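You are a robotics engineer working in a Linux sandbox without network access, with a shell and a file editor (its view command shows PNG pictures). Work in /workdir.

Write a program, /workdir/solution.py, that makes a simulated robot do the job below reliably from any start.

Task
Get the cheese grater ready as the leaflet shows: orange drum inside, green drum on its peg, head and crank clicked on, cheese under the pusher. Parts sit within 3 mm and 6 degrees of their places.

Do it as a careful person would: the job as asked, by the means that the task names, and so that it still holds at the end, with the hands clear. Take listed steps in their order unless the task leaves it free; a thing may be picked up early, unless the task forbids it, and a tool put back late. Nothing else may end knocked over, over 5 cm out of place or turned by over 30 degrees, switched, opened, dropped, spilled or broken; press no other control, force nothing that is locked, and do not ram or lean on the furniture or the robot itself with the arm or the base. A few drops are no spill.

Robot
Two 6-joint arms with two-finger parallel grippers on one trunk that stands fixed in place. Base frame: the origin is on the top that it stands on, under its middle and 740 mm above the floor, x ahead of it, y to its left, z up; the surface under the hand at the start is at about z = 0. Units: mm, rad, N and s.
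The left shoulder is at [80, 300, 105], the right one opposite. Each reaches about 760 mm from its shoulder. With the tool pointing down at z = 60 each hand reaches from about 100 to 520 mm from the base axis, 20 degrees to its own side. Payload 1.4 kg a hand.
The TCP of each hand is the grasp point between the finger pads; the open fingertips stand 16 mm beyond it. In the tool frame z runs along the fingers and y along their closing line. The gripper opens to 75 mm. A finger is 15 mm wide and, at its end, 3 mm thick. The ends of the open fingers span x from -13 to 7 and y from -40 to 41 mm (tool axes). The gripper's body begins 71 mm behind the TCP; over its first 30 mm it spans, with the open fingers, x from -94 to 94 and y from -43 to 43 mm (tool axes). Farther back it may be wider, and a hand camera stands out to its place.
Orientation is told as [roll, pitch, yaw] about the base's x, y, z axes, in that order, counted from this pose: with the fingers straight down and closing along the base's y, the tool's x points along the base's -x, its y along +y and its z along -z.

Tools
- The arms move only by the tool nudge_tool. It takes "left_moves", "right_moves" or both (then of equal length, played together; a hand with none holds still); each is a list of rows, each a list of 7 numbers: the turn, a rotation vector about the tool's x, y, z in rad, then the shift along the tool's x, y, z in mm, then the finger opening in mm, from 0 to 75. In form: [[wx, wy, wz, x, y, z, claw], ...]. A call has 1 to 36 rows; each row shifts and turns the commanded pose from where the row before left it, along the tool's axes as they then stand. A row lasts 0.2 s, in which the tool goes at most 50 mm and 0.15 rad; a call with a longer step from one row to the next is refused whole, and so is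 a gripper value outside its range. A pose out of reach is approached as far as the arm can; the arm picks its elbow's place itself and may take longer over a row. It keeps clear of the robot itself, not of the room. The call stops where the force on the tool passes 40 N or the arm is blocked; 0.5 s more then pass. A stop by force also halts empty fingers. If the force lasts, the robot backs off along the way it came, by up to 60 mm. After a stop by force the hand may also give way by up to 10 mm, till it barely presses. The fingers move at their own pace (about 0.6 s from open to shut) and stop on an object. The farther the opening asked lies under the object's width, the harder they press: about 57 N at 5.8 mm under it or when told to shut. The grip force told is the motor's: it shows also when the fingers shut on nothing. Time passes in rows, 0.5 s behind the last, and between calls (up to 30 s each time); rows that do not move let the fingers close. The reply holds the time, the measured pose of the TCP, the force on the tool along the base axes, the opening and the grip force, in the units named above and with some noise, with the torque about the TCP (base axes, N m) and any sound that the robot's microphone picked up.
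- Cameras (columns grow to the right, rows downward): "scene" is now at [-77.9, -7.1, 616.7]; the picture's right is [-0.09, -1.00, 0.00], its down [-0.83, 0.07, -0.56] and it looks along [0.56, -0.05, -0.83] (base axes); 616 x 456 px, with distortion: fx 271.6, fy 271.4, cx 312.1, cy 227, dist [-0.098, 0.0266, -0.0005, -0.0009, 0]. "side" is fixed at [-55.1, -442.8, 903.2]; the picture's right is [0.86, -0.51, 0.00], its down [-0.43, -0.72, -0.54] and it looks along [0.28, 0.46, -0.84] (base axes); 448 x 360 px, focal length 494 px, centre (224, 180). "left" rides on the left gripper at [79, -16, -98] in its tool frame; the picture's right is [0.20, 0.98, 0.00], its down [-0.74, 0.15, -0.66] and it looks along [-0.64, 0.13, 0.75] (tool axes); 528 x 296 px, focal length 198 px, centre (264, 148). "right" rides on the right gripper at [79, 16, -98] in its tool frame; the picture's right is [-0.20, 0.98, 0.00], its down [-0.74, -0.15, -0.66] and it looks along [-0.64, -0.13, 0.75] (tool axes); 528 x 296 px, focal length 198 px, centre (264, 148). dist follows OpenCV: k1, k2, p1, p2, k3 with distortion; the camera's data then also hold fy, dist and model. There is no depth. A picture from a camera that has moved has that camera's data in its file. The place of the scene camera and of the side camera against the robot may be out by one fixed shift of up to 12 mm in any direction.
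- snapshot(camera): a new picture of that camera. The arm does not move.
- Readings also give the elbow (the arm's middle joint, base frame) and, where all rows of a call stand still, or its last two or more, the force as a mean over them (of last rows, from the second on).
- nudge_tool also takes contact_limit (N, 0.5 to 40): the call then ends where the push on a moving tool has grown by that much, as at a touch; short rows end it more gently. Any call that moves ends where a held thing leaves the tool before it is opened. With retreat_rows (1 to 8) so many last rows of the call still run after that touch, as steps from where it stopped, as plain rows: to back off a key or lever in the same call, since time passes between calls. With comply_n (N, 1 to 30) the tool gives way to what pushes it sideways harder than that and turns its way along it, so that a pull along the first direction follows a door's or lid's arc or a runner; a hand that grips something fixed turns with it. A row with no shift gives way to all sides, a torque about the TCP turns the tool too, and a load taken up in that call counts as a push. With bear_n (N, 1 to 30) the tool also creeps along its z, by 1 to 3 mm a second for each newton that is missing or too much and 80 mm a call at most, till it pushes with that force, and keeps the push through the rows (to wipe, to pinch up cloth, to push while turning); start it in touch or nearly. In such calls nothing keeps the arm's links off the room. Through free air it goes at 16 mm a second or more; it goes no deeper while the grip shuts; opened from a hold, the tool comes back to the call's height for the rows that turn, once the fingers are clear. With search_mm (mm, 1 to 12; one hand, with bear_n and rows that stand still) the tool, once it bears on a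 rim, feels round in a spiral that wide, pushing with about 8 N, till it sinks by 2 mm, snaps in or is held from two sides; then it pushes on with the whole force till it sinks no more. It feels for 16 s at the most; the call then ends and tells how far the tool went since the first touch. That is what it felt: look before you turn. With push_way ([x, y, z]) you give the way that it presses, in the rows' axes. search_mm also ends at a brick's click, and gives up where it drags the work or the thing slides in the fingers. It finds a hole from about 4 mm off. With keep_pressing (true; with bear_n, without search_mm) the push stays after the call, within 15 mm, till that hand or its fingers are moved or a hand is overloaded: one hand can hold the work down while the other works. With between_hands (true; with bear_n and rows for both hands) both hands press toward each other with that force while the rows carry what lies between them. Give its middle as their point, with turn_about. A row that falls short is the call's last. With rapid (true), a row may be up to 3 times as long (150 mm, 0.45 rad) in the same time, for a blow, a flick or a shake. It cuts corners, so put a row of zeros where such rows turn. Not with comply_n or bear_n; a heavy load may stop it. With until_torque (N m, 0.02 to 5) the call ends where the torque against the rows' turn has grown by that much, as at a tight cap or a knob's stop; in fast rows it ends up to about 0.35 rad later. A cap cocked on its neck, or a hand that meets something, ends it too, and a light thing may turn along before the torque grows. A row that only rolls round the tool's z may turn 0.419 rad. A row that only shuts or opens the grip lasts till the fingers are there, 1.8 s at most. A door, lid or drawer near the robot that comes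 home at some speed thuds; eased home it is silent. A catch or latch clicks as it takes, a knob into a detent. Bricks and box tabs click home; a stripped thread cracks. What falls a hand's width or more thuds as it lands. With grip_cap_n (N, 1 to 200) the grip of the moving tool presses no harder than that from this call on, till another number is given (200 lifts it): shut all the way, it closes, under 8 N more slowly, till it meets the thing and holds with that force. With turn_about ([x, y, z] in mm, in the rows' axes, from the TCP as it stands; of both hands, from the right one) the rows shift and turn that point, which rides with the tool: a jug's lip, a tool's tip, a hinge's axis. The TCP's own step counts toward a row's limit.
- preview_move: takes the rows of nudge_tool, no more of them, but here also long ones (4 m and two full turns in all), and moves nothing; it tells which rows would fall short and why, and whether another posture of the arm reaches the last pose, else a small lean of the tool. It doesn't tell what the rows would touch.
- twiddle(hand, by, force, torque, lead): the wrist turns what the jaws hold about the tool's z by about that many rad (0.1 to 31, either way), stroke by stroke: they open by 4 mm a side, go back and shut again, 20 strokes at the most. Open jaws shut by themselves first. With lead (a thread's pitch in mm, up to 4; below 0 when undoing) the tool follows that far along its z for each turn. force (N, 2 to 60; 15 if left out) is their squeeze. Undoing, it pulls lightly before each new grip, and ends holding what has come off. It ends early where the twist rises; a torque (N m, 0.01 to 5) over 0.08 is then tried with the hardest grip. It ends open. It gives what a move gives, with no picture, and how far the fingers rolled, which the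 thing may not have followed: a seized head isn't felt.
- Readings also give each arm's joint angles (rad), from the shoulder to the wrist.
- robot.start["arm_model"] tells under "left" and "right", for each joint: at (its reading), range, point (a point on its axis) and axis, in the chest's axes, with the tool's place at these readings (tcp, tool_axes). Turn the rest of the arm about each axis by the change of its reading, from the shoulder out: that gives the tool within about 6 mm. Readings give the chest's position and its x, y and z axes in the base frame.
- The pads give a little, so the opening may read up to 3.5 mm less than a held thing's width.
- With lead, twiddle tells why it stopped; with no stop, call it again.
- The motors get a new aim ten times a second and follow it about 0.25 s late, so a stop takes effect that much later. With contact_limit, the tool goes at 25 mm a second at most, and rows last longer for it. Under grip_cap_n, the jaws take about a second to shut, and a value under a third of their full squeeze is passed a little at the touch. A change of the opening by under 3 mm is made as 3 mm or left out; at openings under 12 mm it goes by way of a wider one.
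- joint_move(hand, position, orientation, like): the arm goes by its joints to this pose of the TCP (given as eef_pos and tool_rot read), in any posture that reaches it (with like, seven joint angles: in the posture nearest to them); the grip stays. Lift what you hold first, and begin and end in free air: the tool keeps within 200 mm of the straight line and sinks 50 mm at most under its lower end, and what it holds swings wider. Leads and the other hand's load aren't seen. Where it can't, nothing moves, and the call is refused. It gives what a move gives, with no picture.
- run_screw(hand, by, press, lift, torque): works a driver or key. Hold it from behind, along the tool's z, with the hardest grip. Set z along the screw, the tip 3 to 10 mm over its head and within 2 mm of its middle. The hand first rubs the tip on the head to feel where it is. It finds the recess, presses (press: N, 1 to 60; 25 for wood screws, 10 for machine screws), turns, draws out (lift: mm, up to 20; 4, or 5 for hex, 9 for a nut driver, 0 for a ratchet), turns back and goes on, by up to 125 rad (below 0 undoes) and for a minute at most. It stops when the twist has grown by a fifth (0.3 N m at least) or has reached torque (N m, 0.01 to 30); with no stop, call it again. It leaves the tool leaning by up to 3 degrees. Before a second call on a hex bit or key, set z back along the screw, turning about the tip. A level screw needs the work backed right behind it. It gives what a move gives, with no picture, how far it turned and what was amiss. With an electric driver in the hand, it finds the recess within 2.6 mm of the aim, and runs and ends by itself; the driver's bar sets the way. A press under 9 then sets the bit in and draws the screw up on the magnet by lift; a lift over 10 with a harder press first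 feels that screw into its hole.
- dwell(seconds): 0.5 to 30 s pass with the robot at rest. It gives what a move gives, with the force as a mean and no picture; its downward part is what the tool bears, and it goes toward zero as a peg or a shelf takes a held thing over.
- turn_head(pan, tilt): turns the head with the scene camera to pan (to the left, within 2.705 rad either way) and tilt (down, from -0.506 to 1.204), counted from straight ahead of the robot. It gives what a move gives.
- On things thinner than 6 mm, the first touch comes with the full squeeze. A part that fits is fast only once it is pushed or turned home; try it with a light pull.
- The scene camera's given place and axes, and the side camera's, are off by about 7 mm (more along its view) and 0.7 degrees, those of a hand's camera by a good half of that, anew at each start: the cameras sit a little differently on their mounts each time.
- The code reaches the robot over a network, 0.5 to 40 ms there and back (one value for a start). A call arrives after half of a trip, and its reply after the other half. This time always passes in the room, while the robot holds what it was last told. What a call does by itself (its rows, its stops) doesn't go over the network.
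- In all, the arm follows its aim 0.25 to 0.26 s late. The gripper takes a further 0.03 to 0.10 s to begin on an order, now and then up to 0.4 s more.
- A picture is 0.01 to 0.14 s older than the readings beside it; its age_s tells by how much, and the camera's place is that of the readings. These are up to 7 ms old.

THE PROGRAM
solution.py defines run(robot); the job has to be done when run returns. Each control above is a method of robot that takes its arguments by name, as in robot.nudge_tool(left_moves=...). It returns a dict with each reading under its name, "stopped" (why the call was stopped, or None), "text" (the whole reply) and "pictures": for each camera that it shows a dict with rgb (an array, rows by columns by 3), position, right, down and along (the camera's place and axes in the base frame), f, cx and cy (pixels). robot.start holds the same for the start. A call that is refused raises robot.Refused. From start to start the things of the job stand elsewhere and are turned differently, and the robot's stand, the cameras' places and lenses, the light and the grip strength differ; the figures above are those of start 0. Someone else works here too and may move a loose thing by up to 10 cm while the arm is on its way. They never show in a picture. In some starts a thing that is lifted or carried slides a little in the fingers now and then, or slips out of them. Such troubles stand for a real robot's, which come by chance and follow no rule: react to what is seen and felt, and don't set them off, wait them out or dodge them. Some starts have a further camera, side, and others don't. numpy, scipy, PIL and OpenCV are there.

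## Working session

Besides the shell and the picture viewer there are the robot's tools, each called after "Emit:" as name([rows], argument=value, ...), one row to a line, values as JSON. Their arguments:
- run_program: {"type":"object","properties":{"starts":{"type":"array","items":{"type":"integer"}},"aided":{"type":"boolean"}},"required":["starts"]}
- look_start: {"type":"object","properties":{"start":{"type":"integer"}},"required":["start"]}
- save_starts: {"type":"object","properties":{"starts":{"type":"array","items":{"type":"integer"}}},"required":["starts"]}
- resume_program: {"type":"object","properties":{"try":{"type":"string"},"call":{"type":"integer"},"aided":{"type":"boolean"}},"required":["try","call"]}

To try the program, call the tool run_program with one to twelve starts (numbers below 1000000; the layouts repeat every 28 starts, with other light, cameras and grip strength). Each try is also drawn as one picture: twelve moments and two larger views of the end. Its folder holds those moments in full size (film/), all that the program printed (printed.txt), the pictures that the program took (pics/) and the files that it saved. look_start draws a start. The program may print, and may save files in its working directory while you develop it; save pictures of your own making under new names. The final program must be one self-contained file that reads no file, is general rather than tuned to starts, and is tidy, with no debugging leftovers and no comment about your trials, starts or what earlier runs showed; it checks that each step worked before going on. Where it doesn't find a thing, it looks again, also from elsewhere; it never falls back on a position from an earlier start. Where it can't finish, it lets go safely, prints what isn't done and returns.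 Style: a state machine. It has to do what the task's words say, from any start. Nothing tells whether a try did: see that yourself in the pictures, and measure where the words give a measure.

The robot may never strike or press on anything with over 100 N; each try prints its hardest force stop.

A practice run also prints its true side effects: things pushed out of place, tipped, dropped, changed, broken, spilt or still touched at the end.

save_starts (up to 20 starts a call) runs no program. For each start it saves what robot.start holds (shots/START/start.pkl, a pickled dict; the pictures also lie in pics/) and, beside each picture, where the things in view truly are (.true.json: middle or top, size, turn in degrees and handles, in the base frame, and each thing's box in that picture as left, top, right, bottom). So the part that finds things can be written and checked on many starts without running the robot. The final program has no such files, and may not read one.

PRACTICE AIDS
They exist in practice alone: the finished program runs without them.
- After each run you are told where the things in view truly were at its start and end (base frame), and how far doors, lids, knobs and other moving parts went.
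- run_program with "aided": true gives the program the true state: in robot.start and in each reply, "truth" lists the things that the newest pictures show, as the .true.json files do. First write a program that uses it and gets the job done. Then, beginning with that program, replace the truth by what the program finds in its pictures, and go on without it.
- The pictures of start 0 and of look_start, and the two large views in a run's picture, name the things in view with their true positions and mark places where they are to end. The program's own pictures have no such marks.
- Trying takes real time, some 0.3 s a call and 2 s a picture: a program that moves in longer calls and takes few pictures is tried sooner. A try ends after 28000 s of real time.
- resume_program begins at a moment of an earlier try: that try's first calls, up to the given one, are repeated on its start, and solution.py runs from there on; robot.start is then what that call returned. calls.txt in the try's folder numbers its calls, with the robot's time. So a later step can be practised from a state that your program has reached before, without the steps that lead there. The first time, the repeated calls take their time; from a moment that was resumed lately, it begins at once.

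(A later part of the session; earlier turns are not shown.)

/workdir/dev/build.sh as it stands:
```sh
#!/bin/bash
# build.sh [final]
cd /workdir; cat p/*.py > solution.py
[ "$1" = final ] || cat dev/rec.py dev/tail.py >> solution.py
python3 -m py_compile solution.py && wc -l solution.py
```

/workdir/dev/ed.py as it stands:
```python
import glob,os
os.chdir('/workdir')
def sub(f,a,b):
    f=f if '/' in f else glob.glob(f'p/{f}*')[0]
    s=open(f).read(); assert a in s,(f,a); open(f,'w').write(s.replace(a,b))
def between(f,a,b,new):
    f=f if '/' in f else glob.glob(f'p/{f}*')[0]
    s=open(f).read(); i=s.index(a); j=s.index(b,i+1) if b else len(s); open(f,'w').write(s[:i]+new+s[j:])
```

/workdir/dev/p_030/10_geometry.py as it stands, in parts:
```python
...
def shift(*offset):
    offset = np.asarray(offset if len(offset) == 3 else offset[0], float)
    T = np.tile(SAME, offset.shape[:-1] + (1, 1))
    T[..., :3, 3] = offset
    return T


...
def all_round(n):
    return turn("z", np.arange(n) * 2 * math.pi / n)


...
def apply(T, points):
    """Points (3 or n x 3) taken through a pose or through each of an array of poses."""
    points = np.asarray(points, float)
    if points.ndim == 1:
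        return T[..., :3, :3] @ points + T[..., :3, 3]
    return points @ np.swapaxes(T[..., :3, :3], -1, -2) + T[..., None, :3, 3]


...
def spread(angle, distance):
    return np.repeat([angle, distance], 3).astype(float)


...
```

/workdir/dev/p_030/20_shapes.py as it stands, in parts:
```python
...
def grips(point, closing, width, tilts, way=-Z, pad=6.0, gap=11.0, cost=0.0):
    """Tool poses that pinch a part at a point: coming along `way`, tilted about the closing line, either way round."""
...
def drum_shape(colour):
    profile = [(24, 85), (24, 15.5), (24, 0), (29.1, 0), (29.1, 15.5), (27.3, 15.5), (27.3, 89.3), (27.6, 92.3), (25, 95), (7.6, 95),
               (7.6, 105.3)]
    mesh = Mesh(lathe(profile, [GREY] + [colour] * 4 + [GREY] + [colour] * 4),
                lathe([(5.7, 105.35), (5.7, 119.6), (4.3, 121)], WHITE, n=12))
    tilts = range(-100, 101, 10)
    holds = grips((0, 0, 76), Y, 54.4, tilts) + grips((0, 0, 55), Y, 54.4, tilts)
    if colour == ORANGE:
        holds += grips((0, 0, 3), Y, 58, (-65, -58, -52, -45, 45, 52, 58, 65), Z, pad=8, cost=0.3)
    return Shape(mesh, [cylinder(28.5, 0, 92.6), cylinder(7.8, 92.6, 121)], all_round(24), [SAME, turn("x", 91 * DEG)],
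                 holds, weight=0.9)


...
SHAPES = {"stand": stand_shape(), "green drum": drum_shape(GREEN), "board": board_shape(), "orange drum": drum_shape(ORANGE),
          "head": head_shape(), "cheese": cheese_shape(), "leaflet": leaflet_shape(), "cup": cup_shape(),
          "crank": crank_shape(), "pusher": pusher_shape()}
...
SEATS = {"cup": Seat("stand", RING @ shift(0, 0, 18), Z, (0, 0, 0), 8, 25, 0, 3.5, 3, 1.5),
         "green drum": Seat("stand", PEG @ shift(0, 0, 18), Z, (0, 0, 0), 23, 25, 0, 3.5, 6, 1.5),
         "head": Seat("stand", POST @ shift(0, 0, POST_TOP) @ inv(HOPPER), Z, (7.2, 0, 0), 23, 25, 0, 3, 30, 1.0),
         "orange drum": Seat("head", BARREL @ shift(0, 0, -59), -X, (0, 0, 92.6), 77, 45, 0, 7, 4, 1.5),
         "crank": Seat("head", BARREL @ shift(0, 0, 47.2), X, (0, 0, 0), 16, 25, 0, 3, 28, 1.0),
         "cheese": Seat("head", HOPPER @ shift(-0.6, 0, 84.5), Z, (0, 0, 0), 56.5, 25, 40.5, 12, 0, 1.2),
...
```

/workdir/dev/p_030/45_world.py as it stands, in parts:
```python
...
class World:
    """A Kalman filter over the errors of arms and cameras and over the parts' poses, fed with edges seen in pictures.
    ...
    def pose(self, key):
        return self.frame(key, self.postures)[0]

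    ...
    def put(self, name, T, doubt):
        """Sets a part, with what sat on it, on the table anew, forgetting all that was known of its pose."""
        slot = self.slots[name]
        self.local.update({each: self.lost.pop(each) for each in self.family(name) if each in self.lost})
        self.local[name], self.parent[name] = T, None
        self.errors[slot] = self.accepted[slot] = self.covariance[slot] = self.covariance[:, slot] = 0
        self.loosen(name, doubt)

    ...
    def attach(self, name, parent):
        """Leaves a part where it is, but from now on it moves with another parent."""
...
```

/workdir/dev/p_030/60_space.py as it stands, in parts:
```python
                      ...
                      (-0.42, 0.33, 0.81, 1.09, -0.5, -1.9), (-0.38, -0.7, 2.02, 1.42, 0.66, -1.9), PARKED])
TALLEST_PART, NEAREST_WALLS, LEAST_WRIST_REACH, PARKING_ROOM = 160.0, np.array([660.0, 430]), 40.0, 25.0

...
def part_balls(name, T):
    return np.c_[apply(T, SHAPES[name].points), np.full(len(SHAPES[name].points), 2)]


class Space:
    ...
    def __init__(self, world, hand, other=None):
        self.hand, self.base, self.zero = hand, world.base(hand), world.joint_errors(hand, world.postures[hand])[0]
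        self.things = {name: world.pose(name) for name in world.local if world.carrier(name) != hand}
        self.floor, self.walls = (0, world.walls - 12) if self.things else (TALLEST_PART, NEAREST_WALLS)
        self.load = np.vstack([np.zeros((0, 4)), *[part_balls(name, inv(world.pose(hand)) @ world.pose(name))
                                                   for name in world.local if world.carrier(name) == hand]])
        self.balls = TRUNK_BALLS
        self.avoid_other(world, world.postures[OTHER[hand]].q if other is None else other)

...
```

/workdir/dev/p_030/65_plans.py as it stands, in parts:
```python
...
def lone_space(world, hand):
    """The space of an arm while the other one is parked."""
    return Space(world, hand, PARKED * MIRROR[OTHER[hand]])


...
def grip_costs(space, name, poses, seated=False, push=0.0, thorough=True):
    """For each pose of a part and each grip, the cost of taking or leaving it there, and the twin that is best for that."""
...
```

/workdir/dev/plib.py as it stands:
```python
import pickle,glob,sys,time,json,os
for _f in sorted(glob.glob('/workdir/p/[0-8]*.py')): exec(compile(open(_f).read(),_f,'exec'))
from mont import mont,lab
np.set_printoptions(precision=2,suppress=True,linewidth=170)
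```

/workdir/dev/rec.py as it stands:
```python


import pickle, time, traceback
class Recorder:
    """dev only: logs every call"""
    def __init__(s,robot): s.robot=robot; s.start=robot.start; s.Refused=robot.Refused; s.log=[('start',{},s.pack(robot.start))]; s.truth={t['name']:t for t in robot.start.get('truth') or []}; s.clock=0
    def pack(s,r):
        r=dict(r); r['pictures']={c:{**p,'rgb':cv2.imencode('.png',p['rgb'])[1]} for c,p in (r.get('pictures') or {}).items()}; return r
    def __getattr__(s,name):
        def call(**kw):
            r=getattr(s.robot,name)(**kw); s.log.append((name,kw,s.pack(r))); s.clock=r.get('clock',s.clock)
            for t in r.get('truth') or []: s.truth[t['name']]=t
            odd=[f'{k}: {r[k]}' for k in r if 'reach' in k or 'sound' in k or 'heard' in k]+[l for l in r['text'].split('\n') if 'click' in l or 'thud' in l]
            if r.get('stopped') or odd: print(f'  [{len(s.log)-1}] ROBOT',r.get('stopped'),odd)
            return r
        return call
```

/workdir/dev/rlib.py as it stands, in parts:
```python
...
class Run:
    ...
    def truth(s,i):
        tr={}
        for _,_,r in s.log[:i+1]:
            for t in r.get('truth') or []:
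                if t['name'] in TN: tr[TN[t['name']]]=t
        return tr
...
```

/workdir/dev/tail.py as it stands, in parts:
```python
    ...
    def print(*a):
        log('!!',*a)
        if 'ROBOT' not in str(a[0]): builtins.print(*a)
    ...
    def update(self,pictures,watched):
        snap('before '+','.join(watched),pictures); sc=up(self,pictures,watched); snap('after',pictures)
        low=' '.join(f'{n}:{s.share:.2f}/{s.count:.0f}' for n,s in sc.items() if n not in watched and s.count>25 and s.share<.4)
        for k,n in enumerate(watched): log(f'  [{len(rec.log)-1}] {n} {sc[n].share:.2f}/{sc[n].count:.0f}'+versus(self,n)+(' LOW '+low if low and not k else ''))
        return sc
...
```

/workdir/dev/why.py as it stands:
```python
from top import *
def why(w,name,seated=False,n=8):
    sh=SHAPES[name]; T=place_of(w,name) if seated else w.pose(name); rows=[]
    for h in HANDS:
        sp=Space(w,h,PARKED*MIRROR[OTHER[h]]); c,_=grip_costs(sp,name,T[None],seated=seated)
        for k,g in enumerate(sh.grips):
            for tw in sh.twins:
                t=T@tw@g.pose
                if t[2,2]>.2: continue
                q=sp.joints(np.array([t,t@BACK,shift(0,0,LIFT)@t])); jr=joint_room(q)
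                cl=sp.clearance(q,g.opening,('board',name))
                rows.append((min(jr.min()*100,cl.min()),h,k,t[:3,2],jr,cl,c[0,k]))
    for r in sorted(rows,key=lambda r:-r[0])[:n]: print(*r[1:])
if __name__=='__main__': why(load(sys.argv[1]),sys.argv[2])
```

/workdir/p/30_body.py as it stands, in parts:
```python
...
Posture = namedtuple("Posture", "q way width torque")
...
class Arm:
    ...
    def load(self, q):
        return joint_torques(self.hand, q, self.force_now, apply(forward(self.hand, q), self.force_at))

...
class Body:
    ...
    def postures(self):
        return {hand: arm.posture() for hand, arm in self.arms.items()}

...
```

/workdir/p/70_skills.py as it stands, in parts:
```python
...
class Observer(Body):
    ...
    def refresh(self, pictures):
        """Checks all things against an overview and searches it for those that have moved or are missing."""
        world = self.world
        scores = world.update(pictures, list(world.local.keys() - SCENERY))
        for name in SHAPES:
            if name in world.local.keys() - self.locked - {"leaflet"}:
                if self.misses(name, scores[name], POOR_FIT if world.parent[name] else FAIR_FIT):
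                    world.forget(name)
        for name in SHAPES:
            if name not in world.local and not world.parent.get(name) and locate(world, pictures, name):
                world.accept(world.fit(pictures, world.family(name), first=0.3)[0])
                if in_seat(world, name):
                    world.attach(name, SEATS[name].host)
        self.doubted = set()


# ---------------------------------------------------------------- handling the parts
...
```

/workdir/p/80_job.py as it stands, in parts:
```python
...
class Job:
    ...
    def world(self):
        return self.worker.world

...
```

View /workdir/dev/v.png

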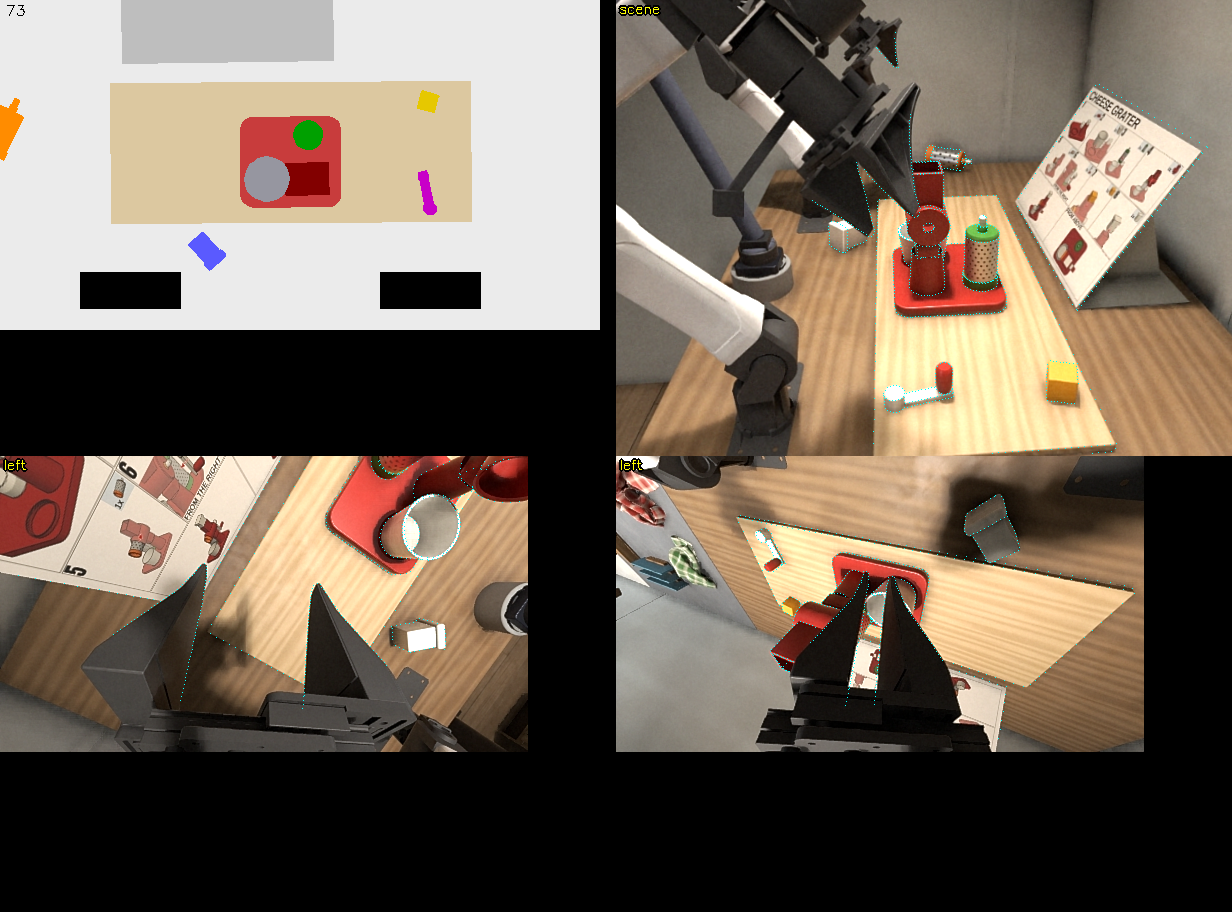

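```bash
cd /workdir/dev; cat > wall.py <<'E'
from rlib import *
np.set_printoptions(precision=0,suppress=True,linewidth=200)
for d in sorted(glob.glob('/workdir/runs/030_*')+glob.glob('/workdir/runs/029_*')):
    R=Run(int(d.split('/')[-1][:3]),d.split('start')[1]); W=World([]); vars(W).update(pickle.loads(R.snaps[0][2])); W.postures={h:Posture(*v) for h,v in W.postures.items()}
    t=R.truth(40); print(d[-11:],W.walls,W.walls-W.pose('board')[:2,3],W.walls-W.pose('leaflet')[:2,3],t['board']['centre'],t['board']['yaw'])
E
OMP_NUM_THREADS=1 python3 wall.py
```

```text
029_start44 [732. 490.] [399. 624.] [119. 608.] [331.0, -137.0, 6.0] -88.0
029_start46 [726. 484.] [397. 611.] [133. 581.] [335.0, -125.0, 6.0] -90.0
029_start49 [726. 586.] [405. 600.] [132. 623.] [323.0, -17.0, 6.0] -93.0
029_start50 [726. 688.] [397. 611.] [119. 590.] [334.0, 73.0, 6.0] -89.0
029_start52 [684. 430.] [394. 596.] [112. 684.] [287.0, -165.0, 6.0] -90.0
029_start53 [726. 580.] [406. 614.] [120. 608.] [324.0, -34.0, 6.0] -92.0
029_start54 [720. 478.] [400. 602.] [110. 603.] [326.0, -120.0, 6.0] -92.0
029_start56 [732. 478.] [401. 579.] [120. 631.] [332.0, -101.0, 6.0] -89.0
029_start61 [726. 580.] [410. 645.] [124. 668.] [317.0, -64.0, 6.0] -89.0
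029_start63 [678. 532.] [405. 621.] [116. 616.] [279.0, -89.0, 6.0] -88.0
029_start64 [612. 436.] [338. 595.] [ 66. 613.] [277.0, -159.0, 6.0] -92.0
029_start65 [726. 586.] [399. 622.] [141. 557.] [331.0, -43.0, 6.0] -90.0
030_start57 [726. 688.] [405. 637.] [115. 644.] [326.0, 48.0, 6.0] -88.0
030_start58 [726. 430.] [405. 576.] [127. 585.] [319.0, -145.0, 6.0] -93.0
030_start59 [732. 490.] [413. 610.] [136. 619.] [316.0, -125.0, 6.0] -91.0
030_start60 [732. 484.] [403. 606.] [127. 621.] [329.0, -123.0, 6.0] -88.0
030_start62 [720. 580.] [393. 608.] [121. 703.] [335.0, -25.0, 6.0] -90.0
030_start68 [720. 688.] [391. 608.] [129. 647.] [335.0, 75.0, 6.0] -90.0
030_start73 [738. 592.] [401. 613.] [124. 487.] [335.0, -25.0, 6.0] -90.0
030_start77 [720. 586.] [398. 600.] [124. 623.] [323.0, -17.0, 6.0] -93.0
030_start79 [732. 484.] [407. 599.] [129. 662.] [327.0, -114.0, 6.0] -90.0
030_start84 [732. 484.] [402. 585.] [120. 636.] [332.0, -101.0, 6.0] -89.0
030_start91 [672. 532.] [399. 619.] [111. 613.] [279.0, -89.0, 6.0] -88.0
030_start93 [726. 586.] [399. 622.] [140. 557.] [331.0, -43.0, 6.0] -90.0
```

```bash
cd /workdir/dev; cat > e2.py <<'E'
from ed import *
sub('70','''                    world.attach(name, SEATS[name].host)
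        self.doubted = set()''','''                    world.attach(name, SEATS[name].host)
                if name in SEATS:
                    world.walls = np.maximum(world.walls, part_balls(name, world.pose(name))[:, :2].max(0) + WALL_MARGIN)
        self.doubted = set()''')
sub('60','(0, world.walls - 12)','(0, world.walls - WALL_MARGIN)')
sub('60','''TALLEST_PART, NEAREST_WALLS, LEAST_WRIST_REACH, PARKING_ROOM = 160.0, np.array([660.0, 430]), 40.0, 25.0''','''NEAREST_WALLS, WALL_MARGIN = np.array([660.0, 430]), 12.0
TALLEST_PART, LEAST_WRIST_REACH, PARKING_ROOM = 160.0, 40.0, 25.0''')
E
python3 e2.py; cat > sweep.py <<'E'
from why import *
w=load(73); n='orange drum'; sh=SHAPES[n]; print(len(sh.grips))
for wall in (440,500,600,700):
    for x in (200,300,400,500):
        row=''
        for T in all_round(16)@sh.rests[1]:
            T=shift(x,wall-apply(T,sh.mesh.vertices)[:,1].max(),0)@T
            w.put(n,T,spread(0,0)); w.walls[1]=wall+12
            c=grip_costs(lone_space(w,'left'),n,T[None])[0].min(); row+=' --' if c==np.inf else f'{c:3.0f}'
        print(wall,x,row)
E
OMP_NUM_THREADS=1 python3 sweep.py
```

```text
50
440 200   2  0  1  2 -- -- -- --  4  1  2  2 -- -- --  2
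440 300   0  0  1  2 -- 16  1  1  1  2  2  4 --  4  1  0
440 400   0  1  1  2 --  1  1  1  1  5  2 26 --  2  1  0
440 500   3 -- -- 13 --  1  1  6 -- -- -- -- --  2  4  4
500 200   0  0  0  2 -- -- --  1  1  1  1  1 -- -- --  0
500 300   0  0  0  2 -- 11  1  1  1  1  1  3 --  4  0  0
500 400   0  1  1  2 --  1  0  1  1  1  2 26 --  2  0  0
500 500   1 15  3  4 --  1  0  1  1 --  4 26 --  2  0  0
600 200   0  0  0  2 --  1  5  1  1  1  1  1 --  2  4  0
600 300   0  0  1  2 --  1  0  0  1  1  1  3 --  2  0  0
600 400   0  0  1  2 --  1  0  1  1  1  2 15 --  2  0  0
600 500   0  1  1  4 --  1  0  1  1  4  4 26 --  2  0  0
700 200   0  0  0  2 --  1  0  0  0  1  1  1 --  2  0  0
700 300   0  0  1  2 --  1  0  0  1  1  1  3 --  2  0  0
700 400   0  0  1  2 --  1  0  0  1  1  1 26 --  2  0  0
700 500   0  0 26 26 --  1  0  0  1  1 18 30 --  2  0  0
```

```bash
cd /workdir/dev; cat > e2.py <<'E'
from ed import *
sub('20','''grips((0, 0, 55), Y, 54.4, tilts)
''','''grips((0, 0, 55), Y, 54.4, tilts)
    holds += grips((0, 0, 109), Y, 13, (-90, -65, -40, 40, 65, 90), gap=9, cost=8)
''')
E
python3 e2.py; OMP_NUM_THREADS=1 python3 sweep.py
```

```text
54
440 200   2  0  1  2 12 -- -- --  4  1  2  2 -- -- --  2
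440 300   0  0  1  2 12 16  1  1  1  2  2  4 --  4  1  0
440 400   0  1  1  2 16  1  1  1  1  5  2 26 16  2  1  0
440 500   3 -- -- 13 --  1  1  6 -- -- -- -- 16  2  4  4
500 200   0  0  0  2 12 -- --  1  1  1  1  1 -- -- --  0
500 300   0  0  0  2 12 11  1  1  1  1  1  3 --  4  0  0
500 400   0  1  1  2 12  1  0  1  1  1  2 26 16  2  0  0
500 500   1 13  3  4 --  1  0  1  1 --  4 26 16  2  0  0
600 200   0  0  0  2 12  1  5  1  1  1  1  1 13  2  4  0
600 300   0  0  1  2 12  1  0  0  1  1  1  3 15  2  0  0
600 400   0  0  1  2 12  1  0  1  1  1  2 15 16  2  0  0
600 500   0  1  1  4 --  1  0  1  1  4  4 26 16  2  0  0
700 200   0  0  0  2 12  1  0  0  0  1  1  1 12  2  0  0
700 300   0  0  1  2 12  1  0  0  1  1  1  3 16  2  0  0
700 400   0  0  1  2 --  1  0  0  1  1  1 26 16  2  0  0
700 500   0  0 11 26 --  1  0  0  1  1 18 30 16  2  0  0
```

```bash
cd /workdir; bash dev/build.sh; cp -r p dev/p_031; cd dev; OMP_NUM_THREADS=1 timeout 500 python3 fake.py 3 17
```

```text
2286 solution.py
3 2s [17, 325] Not done: cup, green drum, head, orange drum, crank, cheese, pusher
17 2s [17, 325] Not done: cup, green drum, head, orange drum, crank, cheese, pusher
```

Emit:
run_program(starts=[73,93,94,95,96,97,98,99,100,102,103,104], aided=true)

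```text
start 73: the program ran to its end; ended at 841 s after 486 calls; force stops 0; side effects: none; picture: runs/031_start73/film.png
truly, at the start (base frame, mm): grater stand middle [315.0, -25.0, 66.0], turned -90.0 degrees; catch cup middle [399.0, 151.0, 41.0], turned -45.0 degrees; coarse drum middle [228.0, 295.0, 73.0], turned 103.0 degrees; fine drum middle [396.0, -187.0, 73.0], turned 6.0 degrees; cheddar cube middle [434.0, -300.0, 30.0], turned 165.0 degrees; food pusher middle [139.0, 144.0, 24.0], turned 42.0 degrees; grater head middle [275.0, 172.0, 83.0], turned -90.0 degrees; grater crank middle [252.0, -297.0, 35.0], turned 12.0 degrees; cheese grater leaflet middle [612.0, 99.0, 133.0], turned -89.0 degrees; short beech board middle [335.0, -25.0, 6.0], turned -90.0 degrees
truly, at the end (base frame, mm): grater stand middle [315.0, -25.0, 66.0], turned -90.0 degrees; catch cup middle [280.0, 22.0, 59.0], turned -111.0 degrees; coarse drum middle [280.0, -60.0, 155.0], turned 1.0 degrees; fine drum middle [369.0, -59.0, 91.0], turned 34.0 degrees; cheddar cube middle [280.0, -65.0, 200.0], turned -179.0 degrees; food pusher middle [280.0, -66.0, 250.0], turned 91.0 degrees; grater head middle [280.0, -58.0, 168.0], turned -89.0 degrees; grater crank middle [282.0, -129.0, 123.0], turned 18.0 degrees; short beech board middle [335.0, -25.0, 6.0], turned -90.0 degrees
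fit: a pose is out of the left arm's reach
set_aside: the left arm fell short
The grater is ready.
calls 487 clock 841 cpu 165

start 93: the program ran to its end; ended at 692 s after 420 calls; force stops 0; side effects: none; picture: runs/031_start93/film.png
truly, at the start (base frame, mm): grater stand middle [204.0, -89.0, 64.0], turned -4.0 degrees; catch cup middle [401.0, 147.0, 41.0], turned -90.0 degrees; coarse drum middle [324.0, 402.0, 28.0], turned 171.0 degrees; fine drum middle [373.0, -205.0, 73.0], turned -26.0 degrees; cheddar cube middle [413.0, -322.0, 30.0], turned 63.0 degrees; food pusher middle [145.0, 270.0, 21.0], turned -153.0 degrees; grater head middle [271.0, 154.0, 83.0], turned -90.0 degrees; grater crank middle [257.0, -363.0, 35.0], turned -118.0 degrees; short beech board middle [331.0, -43.0, 6.0], turned -90.0 degrees; cheese grater leaflet middle [589.0, 21.0, 133.0], turned -92.0 degrees
truly, at the end (base frame, mm): grater stand middle [316.0, -28.0, 66.0], turned -103.0 degrees; catch cup middle [294.0, 27.0, 59.0], turned -156.0 degrees; coarse drum middle [275.0, -54.0, 155.0], turned -14.0 degrees; fine drum middle [359.0, -75.0, 91.0], turned -12.0 degrees; cheddar cube middle [275.0, -59.0, 200.0], turned 166.0 degrees; food pusher middle [276.0, -60.0, 250.0], turned 76.0 degrees; grater head middle [276.0, -53.0, 168.0], turned -104.0 degrees; grater crank middle [258.0, -121.0, 124.0], turned 171.0 degrees; short beech board middle [331.0, -43.0, 6.0], turned -90.0 degrees
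The grater is ready.
calls 421 clock 692 cpu 136

start 94: the program ran to its end; ended at 757 s after 440 calls; force stops 0; side effects: none; picture: runs/031_start94/film.png
truly, at the start (base frame, mm): grater stand middle [230.0, -100.0, 66.0], turned -121.0 degrees; catch cup middle [379.0, 119.0, 41.0], turned -88.0 degrees; coarse drum middle [221.0, 212.0, 73.0], turned -171.0 degrees; fine drum middle [423.0, -249.0, 73.0], turned 41.0 degrees; cheddar cube middle [462.0, -346.0, 30.0], turned 171.0 degrees; food pusher middle [436.0, 241.0, 44.0], turned -64.0 degrees; grater head middle [181.0, 117.0, 83.0], turned 92.0 degrees; grater crank middle [183.0, -302.0, 35.0], turned 11.0 degrees; short beech board middle [315.0, -74.0, 6.0], turned -88.0 degrees; cheese grater leaflet middle [598.0, -55.0, 133.0], turned -91.0 degrees
truly, at the end (base frame, mm): grater stand middle [315.0, -51.0, 66.0], turned -103.0 degrees; catch cup middle [292.0, 3.0, 59.0], turned -115.0 degrees; coarse drum middle [274.0, -77.0, 155.0], turned -14.0 degrees; fine drum middle [359.0, -97.0, 91.0], turned 70.0 degrees; cheddar cube middle [271.0, -82.0, 200.0], turned -103.0 degrees; food pusher middle [270.0, -83.0, 250.0], turned -103.0 degrees; grater head middle [274.0, -76.0, 168.0], turned -103.0 degrees; grater crank middle [258.0, -144.0, 123.0], turned 17.0 degrees; short beech board middle [315.0, -74.0, 6.0], turned -88.0 degrees
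The grater is ready.
calls 441 clock 757 cpu 166

start 95: the program ran to its end; ended at 809 s after 461 calls; force stops 0; side effects: none; picture: runs/031_start95/film.png
truly, at the start (base frame, mm): grater stand middle [310.0, -123.0, 66.0], turned 89.0 degrees; catch cup middle [405.0, 65.0, 41.0], turned -90.0 degrees; coarse drum middle [240.0, 204.0, 73.0], turned 173.0 degrees; fine drum middle [354.0, -281.0, 73.0], turned -146.0 degrees; cheddar cube middle [315.0, -369.0, 30.0], turned 116.0 degrees; food pusher middle [392.0, 208.0, 44.0], turned 170.0 degrees; grater head middle [253.0, 51.0, 83.0], turned -123.0 degrees; grater crank middle [310.0, -473.0, 35.0], turned 30.0 degrees; short beech board middle [335.0, -125.0, 6.0], turned -90.0 degrees; cheese grater leaflet middle [611.0, -77.0, 133.0], turned -88.0 degrees
truly, at the end (base frame, mm): grater stand middle [322.0, -25.0, 66.0], turned -103.0 degrees; catch cup middle [299.0, 30.0, 59.0], turned -120.0 degrees; fine drum middle [366.0, -72.0, 91.0], turned -116.0 degrees; cheddar cube middle [279.0, -57.0, 200.0], turned 169.0 degrees; food pusher middle [278.0, -58.0, 250.0], turned 78.0 degrees; grater head middle [281.0, -50.0, 168.0], turned -102.0 degrees; grater crank middle [265.0, -118.0, 123.0], turned 149.0 degrees; short beech board middle [335.0, -125.0, 6.0], turned -90.0 degrees
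The grater is ready.
calls 462 clock 809 cpu 171

start 96: the program ran to its end; ended at 1043 s after 562 calls; force stops 0; side effects: none; picture: runs/031_start96/film.png
truly, at the start (base frame, mm): grater stand middle [191.0, -60.0, 63.0], turned 173.0 degrees; catch cup middle [418.0, 66.0, 41.0], turned -24.0 degrees; coarse drum middle [222.0, 372.0, 73.0], turned 162.0 degrees; fine drum middle [442.0, -139.0, 73.0], turned -10.0 degrees; cheddar cube middle [406.0, -269.0, 30.0], turned -151.0 degrees; food pusher middle [410.0, 485.0, 21.0], turned 163.0 degrees; grater head middle [302.0, 115.0, 83.0], turned 5.0 degrees; grater crank middle [243.0, -220.0, 35.0], turned -178.0 degrees; short beech board middle [335.0, 75.0, 6.0], turned -90.0 degrees; cheese grater leaflet middle [595.0, 34.0, 133.0], turned -89.0 degrees; green napkin middle [424.0, -660.0, 17.0], its own corners [[508.0, -719.0, 3.0], [439.0, -671.0, 1.0], [324.0, -587.0, 1.0], [425.0, -709.0, 40.0]], 19% lying open; red napkin middle [179.0, -669.0, 19.0], its own corners [[229.0, -734.0, 1.0], [243.0, -616.0, 2.0], [156.0, -545.0, 1.0], [120.0, -793.0, 1.0]], 32% lying open
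truly, at the end (base frame, mm): grater stand middle [316.0, -24.0, 66.0], turned -102.0 degrees; catch cup middle [292.0, 29.0, 59.0], turned -40.0 degrees; coarse drum middle [275.0, -51.0, 155.0], turned 168.0 degrees; fine drum middle [361.0, -69.0, 91.0], turned 6.0 degrees; cheddar cube middle [272.0, -57.0, 200.0], turned -102.0 degrees; food pusher middle [272.0, -57.0, 250.0], turned 78.0 degrees; grater head middle [275.0, -50.0, 168.0], turned -102.0 degrees; grater crank middle [260.0, -118.0, 124.0], turned 176.0 degrees; short beech board middle [335.0, 75.0, 6.0], turned -90.0 degrees; red napkin middle [179.0, -669.0, 19.0], its own corners [[229.0, -734.0, 1.0], [243.0, -616.0, 2.0], [156.0, -545.0, 1.0], [120.0, -793.0, 1.0]], 32% lying open
set_aside: stopped in row 22 (left hand): the held thing left the tool; the commanded pose is now the measured one
take: stopped in row 8 (left hand): the held thing left the tool; the commanded pose is now the measured one
The grater is ready.
calls 563 clock 1043 cpu 219

start 97: the program ran to its end; ended at 986 s after 541 calls; force stops 0; side effects: none; picture: runs/031_start97/film.png
truly, at the start (base frame, mm): grater stand middle [296.0, -148.0, 66.0], turned -89.0 degrees; catch cup middle [354.0, 61.0, 41.0], turned 103.0 degrees; coarse drum middle [275.0, 172.0, 73.0], turned 126.0 degrees; fine drum middle [361.0, -344.0, 73.0], turned -93.0 degrees; cheddar cube middle [366.0, -467.0, 30.0], turned 99.0 degrees; food pusher middle [416.0, 279.0, 21.0], turned -3.0 degrees; grater head middle [187.0, 6.0, 83.0], turned -12.0 degrees; grater crank middle [247.0, -345.0, 35.0], turned -125.0 degrees; short beech board middle [316.0, -147.0, 6.0], turned -89.0 degrees; cheese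 grater leaflet middle [601.0, -185.0, 133.0], turned -85.0 degrees; long beech board middle [305.0, -125.0, -154.0], turned -90.0 degrees
truly, at the end (base frame, mm): grater stand middle [310.0, -51.0, 66.0], turned -100.0 degrees; catch cup middle [284.0, 3.0, 59.0], turned 131.0 degrees; coarse drum middle [270.0, -79.0, 155.0], turned -11.0 degrees; fine drum middle [357.0, -95.0, 91.0], turned -44.0 degrees; cheddar cube middle [270.0, -82.0, 200.0], turned -9.0 degrees; food pusher middle [271.0, -85.0, 250.0], turned -101.0 degrees; grater head middle [270.0, -77.0, 168.0], turned -101.0 degrees; grater crank middle [258.0, -147.0, 124.0], turned -6.0 degrees; short beech board middle [316.0, -147.0, 6.0], turned -89.0 degrees; cheese grater leaflet middle [601.0, -185.0, 133.0], turned -85.0 degrees
set_aside: stopped in row 9 (right hand): the held thing left the tool; the commanded pose is now the measured one
fit: stopped in row 8 (right hand): the held thing left the tool; the commanded pose is now the measured one
The grater is ready.
calls 542 clock 986 cpu 190

start 98: the program ran to its end; ended at 786 s after 463 calls; force stops 0; side effects: none; picture: runs/031_start98/film.png
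truly, at the start (base frame, mm): grater stand middle [302.0, 14.0, 66.0], turned -3.0 degrees; catch cup middle [405.0, 165.0, 41.0], turned -90.0 degrees; coarse drum middle [560.0, 329.0, 28.0], turned -78.0 degrees; fine drum middle [443.0, -192.0, 73.0], turned 115.0 degrees; cheddar cube middle [225.0, -279.0, 30.0], turned 126.0 degrees; food pusher middle [288.0, 301.0, 44.0], turned 47.0 degrees; grater head middle [275.0, 172.0, 83.0], turned -90.0 degrees; grater crank middle [274.0, -186.0, 35.0], turned -115.0 degrees; short beech board middle [335.0, -25.0, 6.0], turned -90.0 degrees; cheese grater leaflet middle [619.0, -20.0, 133.0], turned -91.0 degrees
truly, at the end (base frame, mm): grater stand middle [324.0, -24.0, 66.0], turned -103.0 degrees; catch cup middle [301.0, 31.0, 59.0], turned -114.0 degrees; coarse drum middle [282.0, -50.0, 155.0], turned 166.0 degrees; fine drum middle [367.0, -70.0, 91.0], turned 129.0 degrees; cheddar cube middle [280.0, -55.0, 200.0], turned -8.0 degrees; food pusher middle [281.0, -55.0, 250.0], turned -103.0 degrees; grater head middle [283.0, -48.0, 168.0], turned -103.0 degrees; grater crank middle [265.0, -117.0, 124.0], turned 163.0 degrees; short beech board middle [335.0, -25.0, 6.0], turned -90.0 degrees
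take: the cup is not where it was
The grater is ready.
calls 464 clock 786 cpu 156

start 99: the program ran to its end; ended at 1036 s after 574 calls; force stops 0; side effects: none; picture: runs/031_start99/film.png
truly, at the start (base frame, mm): grater stand middle [197.0, 2.0, 63.0], turned -5.0 degrees; catch cup middle [375.0, 184.0, 41.0], turned -97.0 degrees; coarse drum middle [325.0, 300.0, 73.0], turned 155.0 degrees; fine drum middle [441.0, -74.0, 73.0], turned 24.0 degrees; cheddar cube middle [206.0, -170.0, 30.0], turned 160.0 degrees; food pusher middle [427.0, 268.0, 44.0], turned -177.0 degrees; grater head middle [213.0, 218.0, 83.0], turned -167.0 degrees; grater crank middle [424.0, -364.0, 35.0], turned 56.0 degrees; short beech board middle [340.0, -21.0, 6.0], turned -91.0 degrees; cheese grater leaflet middle [613.0, -65.0, 133.0], turned -88.0 degrees
truly, at the end (base frame, mm): grater stand middle [320.0, 0.0, 66.0], turned -103.0 degrees; catch cup middle [298.0, 55.0, 59.0], turned -147.0 degrees; coarse drum middle [278.0, -25.0, 155.0], turned 167.0 degrees; fine drum middle [364.0, -46.0, 91.0], turned 37.0 degrees; cheddar cube middle [279.0, -30.0, 200.0], turned -103.0 degrees; food pusher middle [277.0, -30.0, 250.0], turned 78.0 degrees; grater head middle [279.0, -24.0, 168.0], turned -103.0 degrees; grater crank middle [263.0, -92.0, 124.0], turned 179.0 degrees; short beech board middle [340.0, -21.0, 6.0], turned -91.0 degrees
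fit: stopped in row 5 (right hand): the held thing left the tool; the commanded pose is now the measured one
set_aside: stopped in row 27 (right hand): the held thing left the tool; the commanded pose is now the measured one
The grater is ready.
calls 575 clock 1036 cpu 201

start 100: the program ran to its end; ended at 680 s after 406 calls; force stops 0; side effects: none; picture: runs/031_start100/film.png
truly, at the start (base frame, mm): grater stand middle [295.0, -159.0, 66.0], turned 96.0 degrees; catch cup middle [399.0, 32.0, 41.0], turned -100.0 degrees; coarse drum middle [205.0, 308.0, 28.0], turned -159.0 degrees; fine drum middle [451.0, -231.0, 73.0], turned 104.0 degrees; cheddar cube middle [387.0, -399.0, 30.0], turned -125.0 degrees; food pusher middle [343.0, 276.0, 21.0], turned 161.0 degrees; grater head middle [270.0, 127.0, 83.0], turned -15.0 degrees; grater crank middle [192.0, -383.0, 34.0], turned -178.0 degrees; short beech board middle [331.0, -137.0, 6.0], turned -88.0 degrees; cheese grater leaflet middle [610.0, -122.0, 133.0], turned -87.0 degrees
truly, at the end (base frame, mm): grater stand middle [340.0, -54.0, 66.0], turned -103.0 degrees; catch cup middle [317.0, 0.0, 59.0], turned -145.0 degrees; coarse drum middle [299.0, -80.0, 155.0], turned -14.0 degrees; fine drum middle [383.0, -100.0, 91.0], turned 132.0 degrees; cheddar cube middle [295.0, -87.0, 200.0], turned -160.0 degrees; food pusher middle [297.0, -87.0, 250.0], turned 75.0 degrees; grater head middle [299.0, -79.0, 168.0], turned -104.0 degrees; grater crank middle [282.0, -147.0, 123.0], turned 113.0 degrees; short beech board middle [331.0, -137.0, 6.0], turned -88.0 degrees
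The grater is ready.
calls 407 clock 680 cpu 131

start 102: the program ran to its end; ended at 834 s after 479 calls; force stops 0; side effects: none; picture: runs/031_start102/film.png
truly, at the start (base frame, mm): grater stand middle [277.0, -169.0, 66.0], turned -90.0 degrees; catch cup middle [352.0, 21.0, 41.0], turned 148.0 degrees; coarse drum middle [295.0, 202.0, 73.0], turned -37.0 degrees; fine drum middle [449.0, -280.0, 73.0], turned 85.0 degrees; cheddar cube middle [326.0, -322.0, 30.0], turned 147.0 degrees; food pusher middle [446.0, 140.0, 44.0], turned 60.0 degrees; grater head middle [203.0, 61.0, 83.0], turned 57.0 degrees; grater crank middle [251.0, -359.0, 35.0], turned 50.0 degrees; short beech board middle [335.0, -125.0, 6.0], turned -90.0 degrees; cheese grater leaflet middle [598.0, -95.0, 133.0], turned -91.0 degrees
truly, at the end (base frame, mm): grater stand middle [347.0, -49.0, 66.0], turned -103.0 degrees; catch cup middle [324.0, 6.0, 59.0], turned 133.0 degrees; coarse drum middle [305.0, -75.0, 155.0], turned 129.0 degrees; fine drum middle [391.0, -94.0, 91.0], turned 115.0 degrees; cheddar cube middle [302.0, -82.0, 200.0], turned -103.0 degrees; food pusher middle [302.0, -81.0, 250.0], turned 76.0 degrees; grater head middle [305.0, -74.0, 168.0], turned -103.0 degrees; grater crank middle [290.0, -142.0, 124.0], turned 35.0 degrees; short beech board middle [335.0, -125.0, 6.0], turned -90.0 degrees
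The grater is ready.
calls 480 clock 834 cpu 162

start 103: the program ran to its end; ended at 873 s after 490 calls; force stops 0; side effects: none; picture: runs/031_start103/film.png
truly, at the start (base frame, mm): grater stand middle [310.0, -205.0, 66.0], turned -104.0 degrees; catch cup middle [405.0, 15.0, 41.0], turned -90.0 degrees; coarse drum middle [299.0, 164.0, 73.0], turned 100.0 degrees; fine drum middle [369.0, -395.0, 73.0], turned -62.0 degrees; cheddar cube middle [214.0, -421.0, 30.0], turned 42.0 degrees; food pusher middle [396.0, 141.0, 44.0], turned -130.0 degrees; grater head middle [211.0, 302.0, 43.0], turned -7.0 degrees; grater crank middle [469.0, -443.0, 35.0], turned 118.0 degrees; short beech board middle [335.0, -175.0, 6.0], turned -90.0 degrees; red napkin middle [179.0, -919.0, 19.0], its own corners [[229.0, -984.0, 1.0], [243.0, -866.0, 2.0], [156.0, -795.0, 1.0], [120.0, -1043.0, 1.0]], 32% lying open
truly, at the end (base frame, mm): grater stand middle [320.0, -28.0, 66.0], turned -104.0 degrees; catch cup middle [298.0, 27.0, 59.0], turned -121.0 degrees; coarse drum middle [278.0, -53.0, 155.0], turned -13.0 degrees; fine drum middle [363.0, -75.0, 91.0], turned -17.0 degrees; cheddar cube middle [277.0, -59.0, 200.0], turned 168.0 degrees; food pusher middle [277.0, -59.0, 250.0], turned -105.0 degrees; grater head middle [278.0, -52.0, 168.0], turned -103.0 degrees; grater crank middle [263.0, -120.0, 124.0], turned -15.0 degrees; short beech board middle [335.0, -175.0, 6.0], turned -90.0 degrees
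The grater is ready.
calls 491 clock 873 cpu 183

start 104: the program ran to its end; ended at 1095 s after 578 calls; force stops 0; side effects: none; picture: runs/031_start104/film.png
truly, at the start (base frame, mm): grater stand middle [217.0, -74.0, 64.0], turned -99.0 degrees; catch cup middle [398.0, 181.0, 41.0], turned 78.0 degrees; coarse drum middle [369.0, 339.0, 73.0], turned -149.0 degrees; fine drum middle [407.0, -177.0, 73.0], turned 161.0 degrees; cheddar cube middle [176.0, -233.0, 25.0], turned -44.0 degrees; food pusher middle [446.0, 322.0, 44.0], turned 98.0 degrees; grater head middle [102.0, 128.0, 34.0], turned 87.0 degrees; grater crank middle [262.0, -365.0, 35.0], turned 50.0 degrees; short beech board middle [330.0, -18.0, 6.0], turned -89.0 degrees; cheese grater leaflet middle [616.0, -29.0, 133.0], turned -92.0 degrees; long beech board middle [305.0, -25.0, -154.0], turned -90.0 degrees
truly, at the end (base frame, mm): grater stand middle [315.0, 0.0, 66.0], turned -103.0 degrees; catch cup middle [291.0, 54.0, 59.0], turned -12.0 degrees; coarse drum middle [273.0, -26.0, 155.0], turned 168.0 degrees; fine drum middle [359.0, -45.0, 91.0], turned -167.0 degrees; cheddar cube middle [273.0, -31.0, 200.0], turned -12.0 degrees; food pusher middle [274.0, -32.0, 250.0], turned 77.0 degrees; grater head middle [274.0, -24.0, 168.0], turned -103.0 degrees; grater crank middle [261.0, -94.0, 124.0], turned -13.0 degrees; short beech board middle [331.0, -18.0, 6.0], turned -89.0 degrees
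take: stopped in row 8 (right hand): the held thing left the tool; the commanded pose is now the measured one
take: the cup is not where it was
take: stopped in row 8 (right hand): the held thing left the tool; the commanded pose is now the measured one
set_aside: stopped in row 24 (left hand): the held thing left the tool; the commanded pose is now the measured one
The grater is ready.
calls 579 clock 1096 cpu 201
```

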